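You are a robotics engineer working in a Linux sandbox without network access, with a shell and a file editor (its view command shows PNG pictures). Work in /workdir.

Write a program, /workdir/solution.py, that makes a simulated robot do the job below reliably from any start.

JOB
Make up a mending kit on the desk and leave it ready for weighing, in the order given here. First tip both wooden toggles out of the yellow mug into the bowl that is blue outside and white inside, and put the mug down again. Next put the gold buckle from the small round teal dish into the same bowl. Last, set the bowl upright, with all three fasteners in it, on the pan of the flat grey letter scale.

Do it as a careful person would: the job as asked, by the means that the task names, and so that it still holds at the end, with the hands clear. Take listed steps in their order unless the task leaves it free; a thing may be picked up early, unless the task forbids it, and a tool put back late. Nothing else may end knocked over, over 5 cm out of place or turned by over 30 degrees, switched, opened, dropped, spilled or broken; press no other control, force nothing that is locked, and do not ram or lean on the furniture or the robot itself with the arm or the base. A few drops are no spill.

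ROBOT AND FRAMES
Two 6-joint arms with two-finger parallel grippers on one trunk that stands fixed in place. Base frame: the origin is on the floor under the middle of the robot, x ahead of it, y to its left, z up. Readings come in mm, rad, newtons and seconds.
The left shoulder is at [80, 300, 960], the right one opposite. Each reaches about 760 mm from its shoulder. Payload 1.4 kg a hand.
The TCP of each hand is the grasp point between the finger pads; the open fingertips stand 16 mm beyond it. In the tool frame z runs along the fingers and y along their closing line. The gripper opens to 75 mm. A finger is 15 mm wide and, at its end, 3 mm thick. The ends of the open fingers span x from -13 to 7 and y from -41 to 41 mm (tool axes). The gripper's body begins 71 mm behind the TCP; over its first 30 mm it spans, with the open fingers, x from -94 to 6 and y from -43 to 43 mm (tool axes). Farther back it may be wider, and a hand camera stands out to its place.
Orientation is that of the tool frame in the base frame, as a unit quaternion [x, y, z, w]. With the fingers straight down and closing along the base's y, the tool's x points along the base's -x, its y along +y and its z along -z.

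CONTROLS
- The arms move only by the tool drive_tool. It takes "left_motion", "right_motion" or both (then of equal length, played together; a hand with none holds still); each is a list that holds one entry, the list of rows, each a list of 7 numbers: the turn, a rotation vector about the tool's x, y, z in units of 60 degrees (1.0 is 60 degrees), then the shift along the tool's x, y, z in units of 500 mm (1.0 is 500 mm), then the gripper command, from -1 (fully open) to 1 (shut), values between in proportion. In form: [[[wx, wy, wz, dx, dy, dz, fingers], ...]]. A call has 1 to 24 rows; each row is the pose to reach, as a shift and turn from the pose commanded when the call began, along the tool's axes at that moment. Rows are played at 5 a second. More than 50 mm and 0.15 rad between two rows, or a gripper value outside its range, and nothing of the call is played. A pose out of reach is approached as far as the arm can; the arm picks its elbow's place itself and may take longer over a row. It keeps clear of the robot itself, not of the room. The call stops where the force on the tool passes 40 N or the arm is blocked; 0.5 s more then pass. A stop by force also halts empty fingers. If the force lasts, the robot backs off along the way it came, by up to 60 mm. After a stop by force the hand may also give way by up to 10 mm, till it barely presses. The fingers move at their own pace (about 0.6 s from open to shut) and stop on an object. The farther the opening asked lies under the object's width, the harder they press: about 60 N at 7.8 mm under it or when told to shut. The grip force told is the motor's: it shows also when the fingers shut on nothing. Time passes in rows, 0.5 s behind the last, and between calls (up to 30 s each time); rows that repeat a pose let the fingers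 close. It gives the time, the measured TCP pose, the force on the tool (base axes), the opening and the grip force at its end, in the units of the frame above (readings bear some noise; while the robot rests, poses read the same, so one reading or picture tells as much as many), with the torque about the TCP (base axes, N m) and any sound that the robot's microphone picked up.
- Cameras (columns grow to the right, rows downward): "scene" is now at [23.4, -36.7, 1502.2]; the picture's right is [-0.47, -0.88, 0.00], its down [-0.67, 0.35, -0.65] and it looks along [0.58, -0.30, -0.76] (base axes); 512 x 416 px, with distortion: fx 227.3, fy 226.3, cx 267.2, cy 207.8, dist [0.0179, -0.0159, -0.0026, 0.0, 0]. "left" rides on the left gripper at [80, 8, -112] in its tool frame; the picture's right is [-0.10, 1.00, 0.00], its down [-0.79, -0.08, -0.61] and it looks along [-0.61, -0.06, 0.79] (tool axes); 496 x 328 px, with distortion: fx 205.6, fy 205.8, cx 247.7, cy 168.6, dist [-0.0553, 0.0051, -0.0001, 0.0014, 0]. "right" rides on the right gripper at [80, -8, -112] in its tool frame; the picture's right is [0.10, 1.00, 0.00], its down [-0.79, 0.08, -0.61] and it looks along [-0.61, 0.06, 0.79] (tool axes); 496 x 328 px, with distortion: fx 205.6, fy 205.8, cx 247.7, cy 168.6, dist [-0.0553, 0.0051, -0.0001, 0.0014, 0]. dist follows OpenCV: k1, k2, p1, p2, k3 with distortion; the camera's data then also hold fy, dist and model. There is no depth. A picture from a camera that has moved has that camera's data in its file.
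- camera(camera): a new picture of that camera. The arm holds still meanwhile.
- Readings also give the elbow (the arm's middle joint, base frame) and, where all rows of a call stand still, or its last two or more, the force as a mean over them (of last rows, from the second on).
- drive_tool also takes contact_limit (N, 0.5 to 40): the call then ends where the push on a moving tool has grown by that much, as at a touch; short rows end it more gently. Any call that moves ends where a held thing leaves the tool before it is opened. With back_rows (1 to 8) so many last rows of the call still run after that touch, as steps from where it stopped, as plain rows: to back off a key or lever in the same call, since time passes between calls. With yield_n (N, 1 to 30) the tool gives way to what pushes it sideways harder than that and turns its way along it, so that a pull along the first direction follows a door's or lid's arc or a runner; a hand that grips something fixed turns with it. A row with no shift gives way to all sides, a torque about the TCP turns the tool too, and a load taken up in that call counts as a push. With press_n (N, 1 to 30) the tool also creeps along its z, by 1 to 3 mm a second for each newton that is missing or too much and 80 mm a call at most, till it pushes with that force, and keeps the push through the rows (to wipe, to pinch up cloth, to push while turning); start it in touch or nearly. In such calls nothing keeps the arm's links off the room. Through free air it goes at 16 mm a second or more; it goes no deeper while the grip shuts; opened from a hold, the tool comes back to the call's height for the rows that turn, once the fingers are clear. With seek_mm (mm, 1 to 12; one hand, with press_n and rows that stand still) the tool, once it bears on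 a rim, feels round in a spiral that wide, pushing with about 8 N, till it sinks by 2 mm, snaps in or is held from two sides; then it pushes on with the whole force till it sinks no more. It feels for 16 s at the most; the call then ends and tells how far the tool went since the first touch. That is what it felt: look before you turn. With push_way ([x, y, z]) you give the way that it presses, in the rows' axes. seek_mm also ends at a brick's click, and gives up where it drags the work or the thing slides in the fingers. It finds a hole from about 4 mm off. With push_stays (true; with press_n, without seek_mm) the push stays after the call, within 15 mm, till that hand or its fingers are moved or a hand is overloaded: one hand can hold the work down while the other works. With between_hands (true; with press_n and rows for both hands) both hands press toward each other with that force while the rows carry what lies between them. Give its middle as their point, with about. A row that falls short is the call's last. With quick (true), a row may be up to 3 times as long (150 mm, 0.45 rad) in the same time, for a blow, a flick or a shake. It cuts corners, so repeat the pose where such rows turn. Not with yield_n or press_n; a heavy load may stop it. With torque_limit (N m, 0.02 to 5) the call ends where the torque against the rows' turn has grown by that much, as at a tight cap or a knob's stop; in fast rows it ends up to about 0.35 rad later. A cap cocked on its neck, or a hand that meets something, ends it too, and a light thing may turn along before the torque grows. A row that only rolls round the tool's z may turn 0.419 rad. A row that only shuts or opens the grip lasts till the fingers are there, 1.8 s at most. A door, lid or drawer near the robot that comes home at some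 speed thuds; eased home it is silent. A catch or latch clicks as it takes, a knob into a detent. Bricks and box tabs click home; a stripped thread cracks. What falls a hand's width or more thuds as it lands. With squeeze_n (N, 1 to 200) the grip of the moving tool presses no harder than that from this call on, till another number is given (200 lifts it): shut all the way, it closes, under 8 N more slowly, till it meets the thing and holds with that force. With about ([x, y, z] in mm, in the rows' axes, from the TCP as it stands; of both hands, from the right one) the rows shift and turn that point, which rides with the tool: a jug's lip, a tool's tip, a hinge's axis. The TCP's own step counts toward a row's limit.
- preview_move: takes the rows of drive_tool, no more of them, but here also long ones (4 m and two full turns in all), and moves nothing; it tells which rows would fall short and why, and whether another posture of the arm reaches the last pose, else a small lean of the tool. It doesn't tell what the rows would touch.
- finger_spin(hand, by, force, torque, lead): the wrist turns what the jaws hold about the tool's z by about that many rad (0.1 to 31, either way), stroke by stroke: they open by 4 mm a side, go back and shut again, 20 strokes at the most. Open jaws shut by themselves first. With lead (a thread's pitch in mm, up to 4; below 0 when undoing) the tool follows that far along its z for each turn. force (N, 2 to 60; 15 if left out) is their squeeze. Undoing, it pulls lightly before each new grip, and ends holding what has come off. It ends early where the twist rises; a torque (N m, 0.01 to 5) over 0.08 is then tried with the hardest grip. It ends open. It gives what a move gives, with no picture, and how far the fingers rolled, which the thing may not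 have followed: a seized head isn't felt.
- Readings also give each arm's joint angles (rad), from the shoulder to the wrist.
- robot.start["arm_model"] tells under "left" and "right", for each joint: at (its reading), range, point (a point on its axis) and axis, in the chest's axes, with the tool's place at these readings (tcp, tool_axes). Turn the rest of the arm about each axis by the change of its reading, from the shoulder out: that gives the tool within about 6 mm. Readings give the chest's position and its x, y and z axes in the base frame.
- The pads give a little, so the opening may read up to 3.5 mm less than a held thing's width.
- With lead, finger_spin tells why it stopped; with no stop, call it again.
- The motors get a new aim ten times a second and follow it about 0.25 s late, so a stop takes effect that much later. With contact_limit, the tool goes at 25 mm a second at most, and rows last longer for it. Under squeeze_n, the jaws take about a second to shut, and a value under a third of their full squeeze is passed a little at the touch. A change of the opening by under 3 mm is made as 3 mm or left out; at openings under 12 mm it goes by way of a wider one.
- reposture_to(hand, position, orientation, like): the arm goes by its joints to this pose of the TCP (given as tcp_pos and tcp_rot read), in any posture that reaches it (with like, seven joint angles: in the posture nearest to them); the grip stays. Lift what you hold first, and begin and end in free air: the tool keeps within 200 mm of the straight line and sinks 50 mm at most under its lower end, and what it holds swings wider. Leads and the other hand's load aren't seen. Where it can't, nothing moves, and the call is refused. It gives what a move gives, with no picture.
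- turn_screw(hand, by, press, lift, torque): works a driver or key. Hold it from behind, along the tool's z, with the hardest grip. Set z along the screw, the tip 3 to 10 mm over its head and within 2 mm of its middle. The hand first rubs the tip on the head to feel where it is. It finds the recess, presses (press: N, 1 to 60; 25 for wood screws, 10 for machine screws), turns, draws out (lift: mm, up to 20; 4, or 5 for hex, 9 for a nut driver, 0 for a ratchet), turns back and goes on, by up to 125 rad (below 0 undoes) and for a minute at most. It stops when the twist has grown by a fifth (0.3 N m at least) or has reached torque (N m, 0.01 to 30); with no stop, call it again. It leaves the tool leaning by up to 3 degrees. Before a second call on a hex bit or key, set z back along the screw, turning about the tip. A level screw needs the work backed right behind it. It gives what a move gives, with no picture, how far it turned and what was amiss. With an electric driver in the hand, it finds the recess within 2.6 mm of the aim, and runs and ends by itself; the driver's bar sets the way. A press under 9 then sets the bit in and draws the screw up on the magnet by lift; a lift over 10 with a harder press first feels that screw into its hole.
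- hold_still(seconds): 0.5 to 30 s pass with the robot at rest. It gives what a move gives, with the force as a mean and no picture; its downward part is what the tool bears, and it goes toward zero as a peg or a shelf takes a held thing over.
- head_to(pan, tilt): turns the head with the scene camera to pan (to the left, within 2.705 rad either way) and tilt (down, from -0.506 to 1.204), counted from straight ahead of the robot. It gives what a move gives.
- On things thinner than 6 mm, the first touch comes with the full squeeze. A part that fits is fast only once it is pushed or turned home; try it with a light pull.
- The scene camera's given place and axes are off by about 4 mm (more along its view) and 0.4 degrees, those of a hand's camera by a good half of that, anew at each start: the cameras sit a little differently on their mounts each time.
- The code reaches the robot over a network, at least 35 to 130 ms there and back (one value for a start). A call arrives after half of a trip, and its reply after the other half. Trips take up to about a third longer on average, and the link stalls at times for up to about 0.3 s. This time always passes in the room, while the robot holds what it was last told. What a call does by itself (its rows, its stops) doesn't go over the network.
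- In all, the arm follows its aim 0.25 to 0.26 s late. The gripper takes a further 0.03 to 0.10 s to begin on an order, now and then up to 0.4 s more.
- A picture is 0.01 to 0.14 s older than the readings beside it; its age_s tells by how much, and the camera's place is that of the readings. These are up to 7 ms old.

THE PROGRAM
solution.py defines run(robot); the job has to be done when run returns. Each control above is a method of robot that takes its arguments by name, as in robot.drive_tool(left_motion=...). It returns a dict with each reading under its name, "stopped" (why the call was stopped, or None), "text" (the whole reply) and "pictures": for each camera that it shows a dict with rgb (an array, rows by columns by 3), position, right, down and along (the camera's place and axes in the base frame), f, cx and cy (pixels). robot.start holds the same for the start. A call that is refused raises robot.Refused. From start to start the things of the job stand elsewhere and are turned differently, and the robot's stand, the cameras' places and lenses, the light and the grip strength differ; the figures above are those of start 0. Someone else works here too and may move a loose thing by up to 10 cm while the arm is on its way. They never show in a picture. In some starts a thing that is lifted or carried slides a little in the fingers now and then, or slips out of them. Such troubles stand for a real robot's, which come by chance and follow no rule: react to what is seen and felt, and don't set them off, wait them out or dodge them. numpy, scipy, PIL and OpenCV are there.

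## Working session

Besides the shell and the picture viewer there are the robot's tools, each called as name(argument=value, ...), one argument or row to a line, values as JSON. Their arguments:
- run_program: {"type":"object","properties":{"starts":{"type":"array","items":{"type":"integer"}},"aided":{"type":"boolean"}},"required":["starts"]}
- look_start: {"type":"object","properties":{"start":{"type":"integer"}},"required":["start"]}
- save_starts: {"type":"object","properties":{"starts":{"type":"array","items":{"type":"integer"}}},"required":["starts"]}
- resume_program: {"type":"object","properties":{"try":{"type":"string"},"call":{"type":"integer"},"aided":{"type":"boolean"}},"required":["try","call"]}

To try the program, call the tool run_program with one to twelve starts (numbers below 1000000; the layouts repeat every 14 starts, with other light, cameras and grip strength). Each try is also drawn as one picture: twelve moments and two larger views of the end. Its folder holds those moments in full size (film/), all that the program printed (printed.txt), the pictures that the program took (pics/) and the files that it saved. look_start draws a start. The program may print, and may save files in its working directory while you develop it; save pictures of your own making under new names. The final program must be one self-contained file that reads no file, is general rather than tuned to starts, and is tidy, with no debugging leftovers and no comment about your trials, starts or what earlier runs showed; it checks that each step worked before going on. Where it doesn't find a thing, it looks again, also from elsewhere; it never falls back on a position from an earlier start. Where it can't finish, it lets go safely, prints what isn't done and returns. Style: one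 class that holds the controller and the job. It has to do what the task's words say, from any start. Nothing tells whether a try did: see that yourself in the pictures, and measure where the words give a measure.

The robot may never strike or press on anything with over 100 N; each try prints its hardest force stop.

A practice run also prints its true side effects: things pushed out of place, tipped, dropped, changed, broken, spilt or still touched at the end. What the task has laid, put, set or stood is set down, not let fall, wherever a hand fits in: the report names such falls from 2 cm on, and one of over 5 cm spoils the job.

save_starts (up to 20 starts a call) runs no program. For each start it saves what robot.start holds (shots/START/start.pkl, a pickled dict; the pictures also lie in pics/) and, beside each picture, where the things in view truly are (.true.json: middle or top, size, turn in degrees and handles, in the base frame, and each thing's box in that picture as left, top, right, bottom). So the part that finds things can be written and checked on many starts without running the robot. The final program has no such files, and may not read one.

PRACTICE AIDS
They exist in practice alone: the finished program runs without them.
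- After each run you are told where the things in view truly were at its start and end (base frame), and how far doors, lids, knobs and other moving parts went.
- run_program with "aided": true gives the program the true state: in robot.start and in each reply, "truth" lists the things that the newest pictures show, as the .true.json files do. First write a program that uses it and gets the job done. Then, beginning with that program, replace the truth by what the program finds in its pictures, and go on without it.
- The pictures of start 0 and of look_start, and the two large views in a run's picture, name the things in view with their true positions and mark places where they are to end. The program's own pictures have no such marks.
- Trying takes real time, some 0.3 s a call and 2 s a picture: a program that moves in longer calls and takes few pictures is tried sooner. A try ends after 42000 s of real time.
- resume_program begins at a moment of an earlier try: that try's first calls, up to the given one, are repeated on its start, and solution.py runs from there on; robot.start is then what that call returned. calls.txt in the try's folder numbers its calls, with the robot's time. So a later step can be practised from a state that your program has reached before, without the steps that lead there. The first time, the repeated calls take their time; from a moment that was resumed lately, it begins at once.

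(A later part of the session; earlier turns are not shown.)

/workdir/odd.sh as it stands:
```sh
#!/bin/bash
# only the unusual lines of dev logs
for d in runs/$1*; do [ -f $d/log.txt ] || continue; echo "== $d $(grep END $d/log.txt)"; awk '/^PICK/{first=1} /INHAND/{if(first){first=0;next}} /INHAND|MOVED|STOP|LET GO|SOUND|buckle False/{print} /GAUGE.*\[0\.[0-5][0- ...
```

run_program(
  starts=[151,152,154,155],
  aided=true,
)

```text
start 151: the program ran to its end; ended at 293 s after 190 calls; force stops 0; side effects: none; picture: runs/028_start151/film.png
truly, at the start (base frame, mm): mug middle [599.0, -284.0, 807.0], turned -139.0 degrees; cereal bowl middle [457.0, -132.0, 794.0], turned 114.0 degrees; belt buckle middle [351.0, 30.0, 766.0], turned -139.0 degrees; letter scale pan top [718.0, -74.0, 778.0], turned -139.0 degrees; sewing speed dial middle [405.0, 297.0, 875.0], turned to 0.0 degrees (shut 0.0, open 70.0); sewing machine switch middle [416.0, 264.0, 795.0], turned to -0.0 degrees (shut 0.0, open 20.0); handwheel middle [507.0, 294.0, 975.0], turned to -0.0 degrees (shut 0.0, open 360.0); stitch selector middle [405.0, 297.0, 965.0], turned to 0.0 degrees (shut 0.0, open 70.0); thread spool middle [382.0, 255.0, 787.0], turned -97.0 degrees; empty bobbin middle [326.0, 312.0, 766.0], turned -139.0 degrees; trinket dish middle [351.0, 30.0, 771.0], turned -139.0 degrees; sewing machine middle [372.0, 451.0, 926.0], turned -49.0 degrees; letter scale tare button middle [608.0, -31.0, 779.0], slid to -0.0 (shut 0.0, open 2.0); stapler arm middle [752.0, 191.0, 801.0], turned to -0.0 degrees (shut 0.0, open 9.0); stapler middle [753.0, 192.0, 776.0], turned -129.0 degrees; sewing machine cord middle [661.0, 414.0, 775.0]
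truly, at the end (base frame, mm): mug middle [618.0, -376.0, 807.0], turned -132.0 degrees; cereal bowl middle [721.0, -77.0, 812.0], turned 90.0 degrees; wooden toggle middle [740.0, -74.0, 791.0], turned 131.0 degrees; wooden toggle middle [705.0, -72.0, 791.0], turned 20.0 degrees; belt buckle middle [722.0, -92.0, 788.0], turned -97.0 degrees; letter scale pan top [718.0, -74.0, 778.0], turned -139.0 degrees; sewing machine switch middle [416.0, 264.0, 795.0], turned to -0.0 degrees (shut 0.0, open 20.0); letter scale tare button middle [608.0, -31.0, 779.0], slid to -0.0 (shut 0.0, open 2.0); sewing speed dial middle [405.0, 297.0, 875.0], turned to 0.0 degrees (shut 0.0, open 70.0); thread spool middle [382.0, 255.0, 787.0], turned -97.0 degrees; letter scale middle [706.0, -60.0, 769.0], turned -139.0 degrees; handwheel middle [507.0, 294.0, 975.0], turned to -0.0 degrees (shut 0.0, open 360.0); trinket dish middle [351.0, 30.0, 771.0], turned -139.0 degrees; empty bobbin middle [326.0, 312.0, 766.0], turned -139.0 degrees; charger contact 1 middle [880.0, -210.0, 790.0], slid to -0.0 (shut 0.0, open 4.0); stapler middle [753.0, 192.0, 776.0], turned -129.0 degrees
truly, parts that move: sewing speed dial turns from 0 (shut) to 70 (open) degrees: 0 at the start, 0 to 0 on the way, 0 at the end; sewing machine switch turns from 0 (shut) to 20 (open) degrees: -0 at the start, -0 to -0 on the way, -0 at the end; handwheel turns from 0 (shut) to 360 (open) degrees: -0 at the start, -0 to -0 on the way, -0 at the end; stitch selector turns from 0 (shut) to 70 (open) degrees: 0 at the start, 0 to 0 on the way, 0 at the end; letter scale tare button slides from 0 (shut) to 2 (open) mm: -0 at the start, -0 to -0 on the way, -0 at the end; stapler arm turns from 0 (shut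) to 9 (open) degrees: -0 at the start, -0 to -0 on the way, -0 at the end; winder spindle turns from 0 (shut) to 360 (open) degrees: 0 at the start, 0 to 0 on the way, 0 at the end; bobbin cover slides from 0 (shut) to 28 (open) mm: 0 at the start, 0 to 0 on the way, 0 at the end
DROP buckle row 32 [392. -30. 852.] tilt 69
Trouble: test drop
Trouble: the buckle does not show from close by
Trouble: the buckle does not show from close by
The mending kit stands on the scale.

start 152: the program ran to its end; ended at 181 s after 122 calls; force stops 0; side effects: none; picture: runs/028_start152/film.png
truly, at the start (base frame, mm): mug middle [663.0, -158.0, 807.0], turned -130.0 degrees; cereal bowl middle [561.0, -23.0, 794.0], turned -119.0 degrees; belt buckle middle [367.0, 112.0, 766.0], turned -130.0 degrees; letter scale pan top [746.0, 70.0, 778.0], turned -130.0 degrees; thread spool middle [361.0, 339.0, 787.0], turned -87.0 degrees; stitch selector middle [377.0, 384.0, 965.0], turned to 0.0 degrees (shut 0.0, open 70.0); sewing machine switch middle [393.0, 353.0, 795.0], turned to -0.0 degrees (shut 0.0, open 20.0); empty bobbin middle [296.0, 386.0, 766.0], turned -130.0 degrees; handwheel middle [478.0, 398.0, 975.0], turned to -0.0 degrees (shut 0.0, open 360.0); sewing machine middle [319.0, 530.0, 926.0], turned -40.0 degrees; trinket dish middle [367.0, 112.0, 771.0], turned -130.0 degrees; stapler middle [737.0, 337.0, 776.0], turned -120.0 degrees; stapler arm middle [737.0, 336.0, 801.0], turned to -0.0 degrees (shut 0.0, open 9.0)
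truly, at the end (base frame, mm): mug middle [662.0, -159.0, 807.0], turned -129.0 degrees; cereal bowl middle [743.0, 73.0, 812.0], turned -80.0 degrees; wooden toggle middle [763.0, 64.0, 791.0], turned -110.0 degrees; belt buckle middle [749.0, 78.0, 794.0], turned 175.0 degrees; letter scale pan top [746.0, 70.0, 778.0], turned -130.0 degrees; letter scale tare button middle [631.0, 94.0, 779.0], slid to -0.0 (shut 0.0, open 2.0); letter scale middle [732.0, 81.0, 769.0], turned -130.0 degrees; stapler arm middle [737.0, 336.0, 801.0], turned to -0.0 degrees (shut 0.0, open 9.0); stapler middle [737.0, 337.0, 776.0], turned -120.0 degrees; trinket dish middle [367.0, 111.0, 771.0], turned -130.0 degrees; battery charger middle [935.0, -81.0, 776.0], turned -40.0 degrees; thread spool middle [361.0, 339.0, 787.0], turned -87.0 degrees; thread spool middle [790.0, 355.0, 1227.0], turned -50.0 degrees; winder spindle middle [422.0, 444.0, 1033.0], turned to 0.0 degrees (shut 0.0, open 360.0); thread spool middle [837.0, 365.0, 1227.0], turned -88.0 degrees; thread spool middle [797.0, 394.0, 1227.0], turned -120.0 degrees
truly, parts that move: stitch selector turns from 0 (shut) to 70 (open) degrees: 0 at the start, 0 to 0 on the way, 0 at the end; sewing machine switch turns from 0 (shut) to 20 (open) degrees: -0 at the start, -0 to -0 on the way, -0 at the end; handwheel turns from 0 (shut) to 360 (open) degrees: -0 at the start, -0 to -0 on the way, -0 at the end; stapler arm turns from 0 (shut) to 9 (open) degrees: -0 at the start, -0 to -0 on the way, -0 at the end; sewing speed dial turns from 0 (shut) to 70 (open) degrees: 0 at the start, 0 to 0 on the way, 0 at the end; presser bar slides from 0 (shut) to 16 (open) mm: 0 at the start, 0 to 0 on the way, 0 at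 the end; charger contact 1 slides from 0 (shut) to 4 (open) mm: -0 at the start, -0 to -0 on the way, -0 at the end; charger contact 2 slides from 0 (shut) to 4 (open) mm: -0 at the start, -0 to -0 on the way, -0 at the end
DROP buckle row 19 [369. 114. 839.] tilt 50
Trouble: test drop
The mending kit stands on the scale.

start 154: the program ran to its end; ended at 329 s after 189 calls; force stops 0; side effects: buckle was dropped, not set down; belt buckle was let fall 8 cm into its place; picture: runs/028_start154/film.png
truly, at the start (base frame, mm): mug middle [564.0, -308.0, 807.0], turned -142.0 degrees; cereal bowl middle [438.0, -146.0, 794.0], turned -140.0 degrees; belt buckle middle [329.0, 16.0, 766.0], turned -142.0 degrees; letter scale pan top [691.0, -102.0, 778.0], turned -142.0 degrees; stitch selector middle [394.0, 281.0, 965.0], turned to 0.0 degrees (shut 0.0, open 70.0); winder spindle middle [450.0, 330.0, 1033.0], turned to 0.0 degrees (shut 0.0, open 360.0); sewing speed dial middle [394.0, 281.0, 875.0], turned to 0.0 degrees (shut 0.0, open 70.0); handwheel middle [495.0, 273.0, 975.0], turned to -0.0 degrees (shut 0.0, open 360.0); sewing machine middle [366.0, 436.0, 926.0], turned -52.0 degrees; sewing start key middle [235.0, 504.0, 950.0], slid to -0.0 (shut 0.0, open 3.0); thread spool middle [369.0, 240.0, 787.0], turned -99.0 degrees; sewing machine switch middle [403.0, 248.0, 795.0], turned to -0.0 degrees (shut 0.0, open 20.0); empty bobbin middle [315.0, 299.0, 766.0], turned -142.0 degrees; bobbin cover middle [226.0, 497.0, 830.0], slid to 0.0 (shut 0.0, open 28.0); wound bobbin middle [235.0, 503.0, 822.0], turned -142.0 degrees; trinket dish middle [329.0, 16.0, 771.0], turned -142.0 degrees
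truly, at the end (base frame, mm): mug middle [568.0, -307.0, 807.0], turned -140.0 degrees; cereal bowl middle [438.0, -146.0, 794.0], turned -140.0 degrees; wooden toggle middle [447.0, -144.0, 773.0], turned 121.0 degrees; wooden toggle middle [422.0, -161.0, 773.0], turned 131.0 degrees; belt buckle middle [400.0, -83.0, 762.0], turned 121.0 degrees; letter scale pan top [691.0, -102.0, 778.0], turned -142.0 degrees; stitch selector middle [394.0, 281.0, 965.0], turned to 0.0 degrees (shut 0.0, open 70.0); winder spindle middle [450.0, 330.0, 1033.0], turned to 0.0 degrees (shut 0.0, open 360.0); sewing speed dial middle [394.0, 281.0, 875.0], turned to 0.0 degrees (shut 0.0, open 70.0); handwheel middle [495.0, 273.0, 975.0], turned to -0.0 degrees (shut 0.0, open 360.0); sewing machine middle [366.0, 436.0, 926.0], turned -52.0 degrees; sewing start key middle [235.0, 504.0, 950.0], slid to -0.0 (shut 0.0, open 3.0); thread spool middle [369.0, 240.0, 787.0], turned -99.0 degrees; sewing machine switch middle [403.0, 248.0, 795.0], turned to -0.0 degrees (shut 0.0, open 20.0); empty bobbin middle [315.0, 299.0, 766.0], turned -142.0 degrees; needle bar middle [259.0, 523.0, 898.0], slid to 0.3 (shut 0.0, open 22.0)
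truly, parts that move: stitch selector turns from 0 (shut) to 70 (open) degrees: 0 at the start, 0 to 0 on the way, 0 at the end; winder spindle turns from 0 (shut) to 360 (open) degrees: 0 at the start, 0 to 0 on the way, 0 at the end; sewing speed dial turns from 0 (shut) to 70 (open) degrees: 0 at the start, 0 to 0 on the way, 0 at the end; handwheel turns from 0 (shut) to 360 (open) degrees: -0 at the start, -0 to -0 on the way, -0 at the end; sewing start key slides from 0 (shut) to 3 (open) mm: -0 at the start, -0 to -0 on the way, -0 at the end; sewing machine switch turns from 0 (shut) to 20 (open) degrees: -0 at the start, -0 to -0 on the way, -0 at the end; bobbin cover slides from 0 (shut) to 28 (open) mm: 0 at the start, 0 to 0 on the way, 0 at the end; letter scale tare button slides from 0 (shut) to 2 (open) mm: -0 at the start, -0 to -0 on the way, -0 at the end
DROP buckle row 30 [390. -39. 843.] tilt 66
Trouble: test drop
Trouble: the buckle is lost from sight
Trouble: the right hand cannot get at the buckle
Trouble: the right hand cannot get at the buckle
Trouble: the buckle is lost from sight
Trouble: the buckle is lost from sight
Not done: put the buckle into the bowl; set the bowl on the scale

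start 155: the program ran to its end; ended at 273 s after 182 calls; force stops 0; side effects: none; picture: runs/028_start155/film.png
truly, at the start (base frame, mm): mug middle [600.0, -203.0, 807.0], turned -138.0 degrees; cereal bowl middle [460.0, -95.0, 794.0], turned 116.0 degrees; belt buckle middle [345.0, 105.0, 766.0], turned -138.0 degrees; letter scale pan top [714.0, 11.0, 778.0], turned -138.0 degrees; thread spool middle [369.0, 330.0, 787.0], turned -95.0 degrees; sewing machine switch middle [403.0, 340.0, 795.0], turned to -0.0 degrees (shut 0.0, open 20.0); sewing speed dial middle [391.0, 373.0, 875.0], turned to 0.0 degrees (shut 0.0, open 70.0); stitch selector middle [391.0, 373.0, 965.0], turned to 0.0 degrees (shut 0.0, open 70.0); trinket dish middle [345.0, 105.0, 771.0], turned -138.0 degrees; handwheel middle [493.0, 372.0, 975.0], turned to -0.0 degrees (shut 0.0, open 360.0); empty bobbin middle [312.0, 386.0, 766.0], turned -138.0 degrees; sewing machine middle [354.0, 525.0, 926.0], turned -48.0 degrees; letter scale tare button middle [603.0, 51.0, 779.0], slid to -0.0 (shut 0.0, open 2.0); stapler middle [742.0, 277.0, 776.0], turned -128.0 degrees; stapler arm middle [741.0, 276.0, 801.0], turned to -0.0 degrees (shut 0.0, open 9.0); letter scale middle [702.0, 24.0, 769.0], turned -138.0 degrees
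truly, at the end (base frame, mm): mug middle [600.0, -207.0, 807.0], turned -136.0 degrees; cereal bowl middle [711.0, 14.0, 812.0], turned 147.0 degrees; wooden toggle middle [723.0, 17.0, 791.0], turned -155.0 degrees; letter scale pan top [714.0, 11.0, 778.0], turned -138.0 degrees; letter scale tare button middle [603.0, 51.0, 779.0], slid to -0.0 (shut 0.0, open 2.0); letter scale middle [702.0, 24.0, 769.0], turned -138.0 degrees; stapler arm middle [741.0, 276.0, 801.0], turned to -0.0 degrees (shut 0.0, open 9.0); stapler middle [742.0, 277.0, 776.0], turned -128.0 degrees; trinket dish middle [345.0, 103.0, 771.0], turned -137.0 degrees; battery charger middle [880.0, -165.0, 776.0], turned -48.0 degrees; thread spool middle [369.0, 330.0, 787.0], turned -95.0 degrees; thread spool middle [797.0, 287.0, 1227.0], turned -58.0 degrees; winder spindle middle [445.0, 426.0, 1033.0], turned to 0.0 degrees (shut 0.0, open 360.0); thread spool middle [844.0, 290.0, 1227.0], turned -96.0 degrees; thread spool middle [809.0, 325.0, 1227.0], turned -128.0 degrees; battery charger cord middle [1042.0, 13.0, 772.0]
truly, parts that move: sewing machine switch turns from 0 (shut) to 20 (open) degrees: -0 at the start, -0 to -0 on the way, -0 at the end; sewing speed dial turns from 0 (shut) to 70 (open) degrees: 0 at the start, 0 to 0 on the way, 0 at the end; stitch selector turns from 0 (shut) to 70 (open) degrees: 0 at the start, 0 to 0 on the way, 0 at the end; handwheel turns from 0 (shut) to 360 (open) degrees: -0 at the start, -0 to -0 on the way, -0 at the end; letter scale tare button slides from 0 (shut) to 2 (open) mm: -0 at the start, -0 to -0 on the way, -0 at the end; stapler arm turns from 0 (shut) to 9 (open) degrees: -0 at the start, -0 to -0 on the way,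 -0 at the end; charger contact 1 slides from 0 (shut) to 4 (open) mm: -0 at the start, -0 to -0 on the way, -0 at the end; charger contact 2 slides from 0 (shut) to 4 (open) mm: -0 at the start, -0 to -0 on the way, -0 at the end
DROP buckle row 22 [366.  74. 825.] tilt 75
Trouble: test drop
Trouble: the left arm stopped: out of reach, approached as far as the arm can: row 4 (row 4: the arm would meet the robot's body; short by 5.0 mm and 0.0 rad)
Trouble: the left arm stopped: out of reach, approached as far as the arm can: row 2 (row 2: the arm would meet the robot's body; short by 13.0 mm and 0.0 rad)
Trouble: the left hand has no hold of the buckle
Trouble: the right arm stopped: stopped in row 8 (right hand): the held thing left the tool; the commanded pose is now the measured one
The mending kit stands on the scale.
```

```bash
cd /workdir && wc -l src/*.py && cat build.sh && ./odd.sh 028
```

```text
  346 src/a_head.py
  130 src/b_motion.py
  416 src/c_see.py
  209 src/d_plan.py
  343 src/e_job.py
 1444 total
#!/bin/bash
# ./build.sh | ./build.sh dev | ./build.sh dev "'buckle',3,25"
cd /workdir; cat src/a_head.py src/b_motion.py src/c_see.py src/d_plan.py src/e_job.py > solution.py
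[ "$1" = dev ] && cat dev/tail.py >> solution.py
[ -n "$2" ] && cat dev/drop.py >> solution.py && echo "_DROP = ($2)" >> solution.py
python3 -c "import ast;ast.parse(open('/workdir/solution.py').read())" && wc -l solution.py
== runs/028_start151 END t 292.3 calls 190
  MOVED #36 mug [ 16. -92.   0.] tcp-to-it 304
  INHAND #53 buckle tilt-off -69 loc [ 58.  74. 103.] w 45.1
LET GO 53
  buckle False 0.37 [392. -30. 760.]
  buckle False 0.35 [392. -30. 760.]
  buckle False 0.44 [392. -30. 760.]
  buckle False 0.33 [392. -30. 760.]
LET GO 95
  buckle False 0.36 [392. -30. 760.]
  buckle False 0.38 [392. -30. 760.]
  buckle False 0.40 [392. -30. 760.]
LET GO 121
#177 GAUGE [-1.  2. -2.] [ 3. -1.  3.] tcp at [  1. -68.  54.] [0.0] tilt 2 true 1
#181 GAUGE [ 1. -0. -1.] [ 0. -0.  0.] tcp at [  0. -68.  54.] [0.0] tilt 1 true 0
  contents (536,0) (535,0) (530,0) (544,0) (474,0) (482,0) (525,0) (530,0) (534,0) (522,1) (520,707)
== runs/028_start152 END t 181.2 calls 122
  INHAND #33 mug tilt-off 1 loc [-16.  -1.  48.] w 13.3
  INHAND #59 buckle tilt-off -50 loc [55. -5. 72.] w 45.1
LET GO 59
  MOVED #106 buckle [-5.  6. -1.] tcp-to-it 72
#108 GAUGE [-0.  0.  0.] [-0.  0. -0.] tcp at [20. 67. 52.] [0.49] tilt 1 true 1
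  contents (523,0) (584,0) (579,0) (576,0) (407,693)
== runs/028_start154 END t 328.9 calls 189
  INHAND #52 buckle tilt-off 114 loc [ 60. -48.  71.] w 45.1
LET GO 52
  buckle False 0.34 [407. -81. 760.]
LET GO 74
LET GO 95
LET GO 116
  buckle False 0.34 [406. -79. 760.]
  buckle False 0.34 [406. -79. 760.]
  buckle False 0.32 [406. -79. 760.]
  buckle False 0.29 [405. -78. 760.]
LET GO 149
  buckle False 0.37 [405. -78. 760.]
  buckle False 0.32 [405. -78. 760.]
  buckle False 0.36 [405. -78. 760.]
  buckle False 0.32 [405. -78. 760.]
LET GO 183
  contents (529,0) (521,0) (525,0) (524,0) (517,0) (505,0) (530,0) (506,0) (523,0) (552,0) (506,0) (514,0) (546,0) (473,0) (529,0) (561,0)
== runs/028_start155 END t 272.5 calls 182
  INHAND #55 buckle tilt-off 105 loc [47. 49. 47.] w 44.8
LET GO 55
LET GO 58
LET GO 60
LET GO 92
  INHAND #121 buckle tilt-off 144 loc [ 5. -0. 13.] w 22.9
  INHAND #122 buckle tilt-off 108 loc [ 3.  4. 12.] w 22.9
  INHAND #125 buckle tilt-off 175 loc [ 3.  4. 11.] w 22.9
  STOP 142 clock: 221.2 | left_tcp_pos: [385.5, 221.1, 885.5] | left_tcp_rot: [0.002, 1.0, -0.002, -0.003] | left_wrist_force: [1.2, 0.1, -1.5] | left
  INHAND #142 bowl tilt-off -5 loc [127.  20.  13.] w 0.0
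LET GO 142
  MOVED #163 bowl [-6.  5.  1.] tcp-to-it 71
#165 GAUGE [-3.  1.  3.] [-3. -0. -1.] tcp at [33. 63. 52.] [0.58] tilt 2 true 2
  contents (529,0) (520,0) (521,0) (540,0) (523,0) (541,0) (548,0) (554,249)
```

```bash
cd /workdir && cat src/a_head.py src/b_motion.py
```

```text
"""Make up a mending kit: toggles and buckle into the bowl, the bowl onto the scale.

Lengths are in mm and angles in rad. Poses are 4 x 4 matrices in the base frame. The frame of
a thing has its origin under the thing's middle and z upward; the mug's x points to its handle.
"""
import contextlib
import re

import cv2
import numpy as np
from scipy.spatial.transform import Rotation

rad = np.radians
HANDS = ('left', 'right')

# The arms. Joints are counted as on the right arm, the wrist's swing from its middle.
ARM_BASE = {'left': np.array([60., 300., 960.]), 'right': np.array([60., -300., 960.])}
JOINT_AXES = (2, 1, 1, 1, 0, 2)
LINKS = np.array([[20., 0, 0], [0, 0, 264], [-60, 0, 245], [0, 0, 74], [0, 0, 0],
                  [43.9, 0, 166.2]])
JOINT_LOW = np.array([-2.5, -1.535, 0.42, -1.535, -1.535, -2.059])
JOINT_HIGH = np.array([2.5, 2.059, 3.054, 1.535, 1.535, 2.059])
STIFFNESS = np.array([80e3, 80e3, 80e3, 10e3, 10e3, 10e3])      # N mm per rad
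FRICTION_PLAY = rad([0.18, 0.5, 0.4, 0.45, 0.25, 0.3])
OFFSET_SPREAD = rad([1.3, 1.1, 1.3, 2.5, 2.2, 3.5])             # of true against read angles
ROW_LIMITS = (48., 0.145)                                       # shift and turn of one row
FULL_OPENING, WORK_OPENING, SHUT = 75., 46., 1.5
FINGER_TIP = 16.
HAND_CAMERA = np.array([80., 0., -112.])
HAND_BALLS = np.array([(x, y, -86, 16) for x in (-9, -44, -79) for y in (-38, 0, 38)]
                      + [(-44, 0, -125, 36), (-44, 0, -166, 42), (80, 0, -112, 26),
                         (40, 0, -108, 14)], float)              # x, y, z, radius in tool axes
FINGER_BALLS = np.array([(-3., 4, 9, 7), (-3, 6, -15, 9), (-27, 6, -17, 9), (-3, 10, -45, 10),
                         (-52, 10, -41, 10), (-82, 10, -58, 10)])       # y counted from the pad
PLATE_FRONT, PLATE_TOP = 165., 835.                             # the plate that bears the arms
BASE_RADIUS, BASE_TOP = 60., 1010.

# The things.
DESK = 760.
LITTER = 20.                                        # room for small things that lie about
RIMS = {'mug': (37.8, 95.), 'bowl': (74., 68.), 'dish': (54., 22.)}     # radius, height
WALLS = {'mug': np.array([(36.3, 1), (38, 14), (39, 35), (39.3, 94)]),
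         'bowl': np.array([(33, 0), (37, 7), (49.6, 18), (57.3, 26), (64.3, 36), (70, 48),
                           (75, 67.5)])}
INNER_COLOURS = {'mug': 'plain', 'bowl': 'plain', 'dish': 'teal'}
OUTER_COLOURS = {'mug': 'yellow', 'bowl': 'navy'}
MUG_RADIUS, MUG_HEIGHT = 39., 95.
YAWS = rad(np.arange(0, 360, 2))                    # the ways that the mug's handle may point
HANDLE = np.array([(40., 70), (52, 80), (63, 74), (71, 55), (66, 35), (54, 20), (40, 14)])
BOWL_FLOOR, DISH_FLOOR, DISH_FLOOR_RADIUS = 7., 4., 39.
BUCKLE_SIZE = (32., 24.)
PINCH_ROOM = 8.                                     # between the buckle and each open finger
TOGGLE_AREA, BUCKLE_AREA = 260., 300.               # as they show from above, in square mm
SCALE_SIZE, SCALE_HEIGHT, PAN_SHIFT = (220., 170.), 18., 18.
WEIGHTS = {'mug': (3.2, 45.), 'bowl': (3., 30.), 'buckle': (0., 2.)}    # N, height of its centre
LIFT = 25.                                          # of a thing, to try the hold
TILTS = rad(np.linspace(60, 132, 19))               # of the mug, on its way over the bowl
WIDEST_GRIPS = {'mug': 30., 'bowl': 20., 'buckle': 42.}
IMPOSSIBLE = 100.                                   # the cost of a plan that cannot be followed

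# Where the estimate keeps the error of each camera and the place of each round thing.
SLOTS = {'scene': np.arange(0, 6), 'left': np.arange(6, 12), 'right': np.arange(12, 18),
         'mug': np.arange(18, 20), 'bowl': np.arange(20, 22), 'dish': np.arange(22, 24)}


def turn(axis, angle):
    """Poses that turn about the x, y or z axis (0, 1, 2), one for each angle."""
    angle = np.asarray(angle, float)
    result = np.tile(np.eye(4), angle.shape + (1, 1))
    i, j = (axis + 1) % 3, (axis + 2) % 3
    result[..., i, i] = result[..., j, j] = np.cos(angle)
    result[..., j, i] = np.sin(angle)
    result[..., i, j] = -np.sin(angle)
    return result


def shift(x, y, z):
    """Poses that shift by x, y and z."""
    offset = np.stack(np.broadcast_arrays(x, y, z), -1)
    result = np.tile(np.eye(4), offset.shape[:-1] + (1, 1))
    result[..., :3, 3] = offset
    return result


def pose_from(rotation, position):
    result = shift(*position)
    result[:3, :3] = rotation.as_matrix()
    return result


def nudged(error):
    """The pose of a small shift and turn, given as six numbers."""
    return pose_from(Rotation.from_rotvec(error[3:]), error[:3])


def rotation_vector(pose):
    return Rotation.from_matrix(pose[:3, :3]).as_rotvec()


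def straight_line(start, goal, longest, widest):
    """Poses that lead from a start to a goal, in steps of a longest shift and a widest turn."""
    change = np.linalg.solve(start, goal)
    whole = np.r_[change[:3, 3], rotation_vector(change)]
    count = int(max(np.linalg.norm(whole[:3]) / longest, np.linalg.norm(whole[3:]) / widest)) + 1
    return [start @ nudged(whole * (i + 1) / count) for i in range(count)]


def fingers_down(bearing, lean):
    """The tool pointing down, leaning forward along a bearing, its camera behind it."""
    return turn(2, bearing) @ turn(1, np.pi - np.asarray(lean))


def way_in(tools):
    """For each grasp, the pose from which the tool goes into it, and the grasp itself."""
    return np.stack([shift(0, 0, 15) @ tools @ shift(0, 0, -50), tools], -3)


def way_down(tools, height):
    return np.stack([shift(0, 0, height) @ tools, tools], -3)


def cheapest(costs, choices):
    best = np.argmin(costs)
    return costs[best], choices[best]


def other_than(hand):
    return HANDS[hand == 'left']


def carried(pose, points):
    """Points given in a pose's frame, in the base frame."""
    return points @ np.swapaxes(pose[..., :3, :3], -1, -2) + pose[..., None, :3, 3]


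def ring(radius, height, count=24):
    angle = np.linspace(0, 2 * np.pi, count, endpoint=False)
    return np.stack([radius * np.cos(angle), radius * np.sin(angle), np.full(count, height)], 1)


def combinations(*choices):
    return [grid.ravel() for grid in np.meshgrid(*choices, indexing='ij')]


def bearing_of(vector):
    return np.arctan2(vector[..., 1], vector[..., 0])


def elevation(vector):
    return np.arctan2(vector[2], np.hypot(*vector[:2]))


def wrapped(angle):
    return (angle + np.pi) % (2 * np.pi) - np.pi


def ramp(value, zero, one):
    return np.clip((value - zero) / (one - zero), 0, 1)


def corner_distance(beside, above):
    """Distance from a solid, given how far points lie beside it and above it."""
    return (np.hypot(np.maximum(beside, 0), np.maximum(above, 0))
            + np.minimum(np.maximum(beside, above), 0))


def arm_frames(hand, joints):
    """The frames of the six joints and of the tool."""
    frames, frame = [], shift(*ARM_BASE[hand])
    for i, axis in enumerate(JOINT_AXES):
        frames.append(frame @ turn(axis, joints[..., i]))
        frame = frames[-1] @ shift(*LINKS[i])
    return frames + [frame]


def tool_at(hand, joints):
    return arm_frames(hand, joints)[-1]


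def joints_for(hand, tool):
    """Joint angles for tool poses; beyond its reach the elbow comes out under its limit."""
    x_axis, y_axis, z_axis = (tool[..., :3, i] for i in range(3))
    wrist = tool[..., :3, 3] - tool[..., :3, :3] @ LINKS[5] - ARM_BASE[hand]
    base = np.arctan2(wrist[..., 1], wrist[..., 0])
    cos, sin = np.cos(base), np.sin(base)
    swing = np.arcsin(np.clip(z_axis[..., 0] * sin - z_axis[..., 1] * cos, -1, 1))
    pitch = np.arctan2(z_axis[..., 0] * cos + z_axis[..., 1] * sin, z_axis[..., 2])
    out = np.hypot(wrist[..., 0], wrist[..., 1]) - LINKS[0, 0] - LINKS[3, 2] * np.sin(pitch)
    up = wrist[..., 2] - LINKS[3, 2] * np.cos(pitch)
    upper, fore = np.linalg.norm(LINKS[1:3], axis=1)
    bend = np.arccos(np.clip((out ** 2 + up ** 2 - upper ** 2 - fore ** 2) / (2 * upper * fore),
                             -1, 1))
    shoulder = np.arctan2(out, up) - np.arctan2(fore * np.sin(bend), upper + fore * np.cos(bend))
    elbow = bend - np.arctan2(LINKS[2, 0], LINKS[2, 2])
    swing_axis = np.stack([np.cos(pitch) * cos, np.cos(pitch) * sin, -np.sin(pitch)], -1)
    roll = np.arctan2(-(swing_axis * y_axis).sum(-1), (swing_axis * x_axis).sum(-1))
    return np.stack([base, shoulder, elbow, wrapped(pitch - shoulder - elbow), swing, roll], -1)


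def twist(hand, tools):
    """How far the wrist is swung and rolled at the end of each row of tool poses."""
    return np.linalg.norm(joints_for(hand, tools[:, -1])[:, 4:], axis=1)


def outline(name):
    """Points on the outside of a thing, in its own frame."""
    if name == 'mug':
        rings = [ring(MUG_RADIUS, z, 16) for z in np.linspace(0, MUG_HEIGHT, 4)]
        return np.vstack(rings + [np.insert(HANDLE[1:-1] + (5, 0), 1, 0, axis=1)])
    if name == 'bowl':
        return np.vstack([ring(radius, z, 20) for radius, z in WALLS[name]])
    return ring(np.hypot(*BUCKLE_SIZE) / 2, 0, 8)


def wall_line(name, eye):
    """A closed line round the part of a vessel's outer wall that shows from a point."""
    radii, heights = WALLS[name].T
    run, end = (np.arange(18) + 0.5) / 9 - 1, np.ones(18)
    z = np.interp(np.r_[-end, run, end, -run], (-1, 1), heights[[0, -1]])
    radius, flare = (np.interp(z, heights, part) for part in (radii, np.gradient(radii, heights)))
    half = np.arccos(np.clip((radius + flare * (eye[2] - z)) / np.hypot(*eye[:2]), -0.9, 0.9))
    angle = bearing_of(eye) + half * np.r_[run, end, -run, -end]
    return np.stack([radius * np.cos(angle), radius * np.sin(angle), z], 1)


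def lines_of(name, eye):
    """The closed lines that a round thing shows from a point in its frame, by their colours."""
    radius, height = RIMS[name]
    slope, lines = elevation(eye - (0, 0, height)), {}
    if slope > rad(7 if name == 'bowl' else 11):
        lines[INNER_COLOURS[name]] = ring(radius, height, 72)
    if name in WALLS and slope < rad(55 if name == 'mug' else 14) and np.linalg.norm(eye) < 450:
        lines[OUTER_COLOURS[name]] = wall_line(name, eye)
    return lines


def bowl_grasp(side, lean):
    """The tool with its pads flat on the bowl's wall, leaning along it to one side (1 or -1)."""
    return (shift(69.5, -7 * side, 52) @ turn(1, rad(15) - 0.09 * lean)
            @ fingers_down(side * np.pi / 2, lean))


def tipping_poses(bowl, bearing, lip, rise):
    """The mug tilting toward a bearing over the bowl. Its lip, at an angle from the handle, sinks
    with its wall just above the bowl's rim, and may rise toward the end to give the hand room."""
    height = (bowl[2, 3] + RIMS['bowl'][1] + np.maximum(16 + 50 / np.tan(TILTS), -8)
              + np.maximum(rise - 90 * (TILTS[-1] - TILTS), 0))
    return (shift(bowl[0, 3], bowl[1, 3], height) @ turn(2, bearing) @ shift(-25, 0, 0)
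            @ turn(1, TILTS) @ shift(-MUG_RADIUS, 0, -MUG_HEIGHT) @ turn(2, -lip))


def project(view, camera, points):
    """Pixels of points in a picture taken from a camera pose; far off where there are none."""
    local = (np.asarray(points, float) - camera[:3, 3]) @ camera[:3, :3]
    depth = np.maximum(local[..., 2], 1.)
    x, y = local[..., 0] / depth, local[..., 1] / depth
    k1, k2, p1, p2, k3 = view.get('dist', np.zeros(5))
    r2 = np.minimum(x * x + y * y, 3.)
    gain = 1 + r2 * (k1 + r2 * (k2 + r2 * k3))
    x, y = (x * gain + 2 * p1 * x * y + p2 * (r2 + 2 * x * x) * (r2 < 3),
            y * gain + 2 * p2 * x * y + p1 * (r2 + 2 * y * y) * (r2 < 3))
    pixels = np.stack([view['cx'] + view['f'] * x, view['cy'] + view.get('fy', view['f']) * y], -1)
    return np.clip(pixels, -5000, 5000)


def sample(image, pixels):
    """An image's values at a two-dimensional array of pixels; zero outside of it."""
    return cv2.remap(image, pixels.astype(np.float32), None, cv2.INTER_LINEAR)


def paint(image, pixels, value):
    """Fill the convex hull of some pixels."""
    hull = cv2.convexHull(np.round(pixels * 16).astype(np.int32))
    cv2.fillConvexPoly(image, hull, value, shift=4)


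def colour_layers(rgb):
    """How much each pixel belongs to each colour, with the cast judged from the wood in view."""
    smooth = cv2.GaussianBlur(rgb.astype(np.float32), (0, 0), 0.7)
    red, blue = (np.log((smooth[..., i] + 6) / (smooth[..., 1] + 6)) for i in (0, 2))
    wood = (red > 0.25) & (red < 0.75) & (blue < -0.3) & (blue > -0.9)
    if wood.mean() > 0.05:
        red -= np.clip(np.median(red[wood]) - 0.43, -0.1, 0.1)
        blue -= np.clip(np.median(blue[wood]) + 0.54, -0.12, 0.12)
    return {
        'smooth': smooth,
        'light': np.log(smooth[..., 1] + 6),
        'red': red,
        'blue': blue,
        'plain': (ramp(red, 0.28, 0.17) * ramp(red, -0.22, -0.12)
                  * ramp(blue, -0.62, -0.42) * ramp(blue, 0.2, 0.08)),
        'yellow': (ramp(-blue - 1.3 * red, 0.15, 0.4) * ramp(red, -0.05, 0.05)
                   * ramp(blue, -0.45, -0.6)),
        'teal': ramp(red, -0.08, -0.22) * ramp(blue, -0.45, -0.3) * ramp(blue, 0.3, 0.15),
        'navy': ramp(blue, -0.25, 0.1),
        'wood': ramp(red, 0.17, 0.28) * ramp(-blue - 1.3 * red, 0.5, 0.25),
        'gold': np.clip(-blue - np.maximum(1.3 * red, -0.7 * red), -0.5, 1.),
    }


def stencil(half, step, angle=0.):
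    """Coordinates of a square grid, along and across a direction."""
    count = int(np.ceil(half / step))
    x, y = np.mgrid[-count:count + 1, -count:count + 1] * float(step)
    return x * np.cos(angle) + y * np.sin(angle), y * np.cos(angle) - x * np.sin(angle)


def beyond(size, along, across):
    """How far points lie outside of a rectangle round the origin."""
    return np.maximum(np.abs(along) - size[0] / 2, np.abs(across) - size[1] / 2)


def share(layer, free, shape, doubt=0.12):
    """At each place, the mean of a layer under a shape; lower where little of that is seen."""
    kernel = (shape / shape.sum()).astype(np.float32)
    total, seen = (cv2.filter2D(image, -1, kernel, borderType=cv2.BORDER_CONSTANT)
                   for image in (layer * free, free))
    return total / (seen + doubt) * (1 + doubt)


def peak(score):
    return np.unravel_index(np.argmax(score), score.shape)


class MendingKit:
    """The controller and the job. A step that goes wrong raises RuntimeError and is redone."""

    def __init__(self, robot):
        self.robot = robot
        self.reading = robot.start
        spread = np.concatenate([[4, 4, 6], [0.007] * 3, OFFSET_SPREAD, OFFSET_SPREAD, [1e3] * 6])
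        self.estimate = np.zeros(len(spread))
        self.covariance = np.diag(spread ** 2)
        self.things = {}                # poses of the things as last seen or set down
        self.held = dict.fromkeys(HANDS)        # name of a held thing and its pose in the tool
        self.buckle_in_dish = shift(0, 0, DISH_FLOOR)       # None while it lies elsewhere
        self.handle_signs = np.zeros(len(YAWS))     # what speaks for each of YAWS
        self.sent = {hand: self.read_tool(hand) for hand in HANDS}
        self.aim = {hand: self.read_joints(hand) for hand in HANDS}
        self.home = dict(self.aim)
        self.opening = {hand: min(self.width(hand), FULL_OPENING) for hand in HANDS}
        self.play = {hand: np.zeros(6) for hand in HANDS}
        self.trim = {hand: np.zeros(6) for hand in HANDS}
        self.looked_from = dict(self.aim)
        self.at_work = set()            # hands that have left their first place
        self.mishaps = dict.fromkeys(HANDS, 0)      # how often a hand has failed in this step

    # ------------------------------------------------------------------ readings and motion

    def read_tool(self, hand):
        return pose_from(Rotation.from_quat(self.reading[hand + '_tcp_rot']),
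                         self.reading[hand + '_tcp_pos'])

    def read_joints(self, hand):
        return joints_for(hand, self.read_tool(hand))

    def width(self, hand):
        return self.reading[hand + '_gripper_width']

    def offsets(self, hand):
        return self.estimate[SLOTS[hand]]

    def joints(self, hand):
        """The true joint angles, as far as the pictures have told them."""
        return self.read_joints(hand) + self.offsets(hand)

    def tool(self, hand):
        return tool_at(hand, self.joints(hand))

    def sag(self, hand, joints, load):
        """How far the joints give way under a held thing."""
        if load is None:
            return np.zeros_like(joints)
        weight, height = WEIGHTS[load[0]]
        *frames, tool = arm_frames(hand, joints)
        centre = (tool @ load[1] @ shift(0, 0, height))[..., :3, 3]
        torques = [(np.cross(centre - frame[..., :3, 3], (0, 0, -weight))
                    * frame[..., :3, axis]).sum(-1) for frame, axis in zip(frames, JOINT_AXES)]
        return np.stack(torques, -1) / STIFFNESS

    def drive(self, hand, poses):
        fingers = 1 - 2 * self.opening[hand] / FULL_OPENING
        rows = [[*map(float, rotation_vector(step) / rad(60)), *map(float, step[:3, 3] / 500),
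                 float(fingers)] for step in np.linalg.solve(self.sent[hand], poses)]
        self.reading = self.robot.drive_tool(**{hand + '_motion': [rows]})
        self.sent[hand] = poses[-1]

    def send(self, hand, commands):
        """Play commanded joint angles as rows, one each and more where they lie far apart.
        From a row that falls short, the arm goes back to the row before."""
        poses, low = [self.sent[hand]], JOINT_LOW - (0, 0, 0.08, 0, 0, 0)
        for goal in tool_at(hand, np.clip(commands, low, JOINT_HIGH)):
            poses += straight_line(poses[-1], goal, *ROW_LIMITS)
        for batch in np.array_split(np.array(poses[1:]), (len(poses) + 18) // 20):
            way = [self.sent[hand], *batch]
            self.drive(hand, batch)
            short = re.search(r'out of reach.*?row (\d+).*', self.reading['text'])
            trouble = self.reading['stopped'] or short and short[0]
            if trouble:
                self.take_up_stop(hand)
                if not self.reading['stopped']:
                    back = straight_line(self.sent[hand], way[int(short[1]) - 1], *ROW_LIMITS)
                    self.drive(hand, np.array(back[:3]))
                    self.take_up_stop(hand)
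                raise RuntimeError(f'the {hand} arm stopped: {trouble}')

    def take_up_stop(self, hand):
        """Go on from where the arm has come to rest. A stop makes that the commanded pose; at
        the end of its reach, the arm still hangs under the command by its load."""
        load = None if self.reading['stopped'] else self.held[hand]
        self.aim[hand] = self.read_joints(hand)
        self.play[hand], self.trim[hand] = np.zeros(6), np.zeros(6)
        self.sent[hand] = tool_at(hand, self.aim[hand] - self.sag(hand, self.aim[hand], load))

    def anchor(self, hand):
        """Command the present pose outright, so that further rows count from a known one."""
        pose = self.sent[hand]
        with contextlib.suppress(self.robot.Refused):
            self.reading = self.robot.reposture_to(
                hand=hand, position=pose[:3, 3].tolist(),
                orientation=Rotation.from_matrix(pose[:3, :3]).as_quat().tolist(),
                like=list(map(float, self.reading[hand + '_joint angles'])))

    def follow(self, hand, path, pause=1):
        """Go through true joint angles, commanding ahead of the friction and the load."""
        path = np.vstack([path] + [path[-1]] * pause)
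        sags = self.sag(hand, path, self.held[hand])
        commands = []
        for joints, sag in zip(path - self.offsets(hand), sags):
            change = joints - self.aim[hand]
            self.play[hand] = np.clip(self.play[hand] + change / 2, -FRICTION_PLAY, FRICTION_PLAY)
            self.trim[hand] = self.trim[hand] * np.exp(-np.abs(change) / 0.3)
            self.aim[hand] = joints
            commands.append(joints - sag + self.play[hand] + self.trim[hand])
        self.send(hand, np.array(commands))

    def aimed_tool(self, hand):
        return tool_at(hand, self.aim[hand] + self.offsets(hand))

    def slide(self, hand, *goals, step=15., pause=1):
        """Move the tool along straight lines, by so many mm a row."""
        poses = [self.aimed_tool(hand)]
        for goal in goals:
            poses += straight_line(poses[-1], goal, step, step / 300)
        self.follow(hand, joints_for(hand, np.array(poses[1:])), pause)

    def lag(self, hand):
        """Where the tool is, counted from where it is aimed."""
        return (self.tool(hand) - self.aimed_tool(hand))[:3, 3]

    def settle(self, hand, tolerance=2.5):
        """Work off what is left between the aim and the readings: first the play that friction
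        gives a joint, then, once the joint is free to follow, the rest."""
        for _ in range(4):
            if np.linalg.norm(self.lag(hand)) < tolerance:
                return
            left_over = self.aim[hand] - self.read_joints(hand)
            play = np.clip(self.play[hand] + 4 * left_over, -FRICTION_PLAY, FRICTION_PLAY)
            following = np.abs(play - self.play[hand]) < 0.4 * FRICTION_PLAY
            self.trim[hand] = np.clip(self.trim[hand] + 0.8 * left_over * following, -0.04, 0.04)
            self.play[hand] = play
            self.follow(hand, [self.aim[hand] + self.offsets(hand)])

    def touch_down(self, hand):
        """Go down till the fingertips bear on something, as the tool's lag tells."""
        for _ in range(5):
            missing = 11 - self.lag(hand)[2]
            if missing < 2:
                return
            self.slide(hand, shift(0, 0, -min(missing, 9)) @ self.aimed_tool(hand), step=4)
        raise RuntimeError(f'the {hand} hand feels nothing under its fingers')

    def fingers(self, hand, opening, pause=3):
        """Open or shut the gripper where it is."""
        self.opening[hand] = opening
        self.send(hand, np.tile(joints_for(hand, self.sent[hand]), (pause, 1)))
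```

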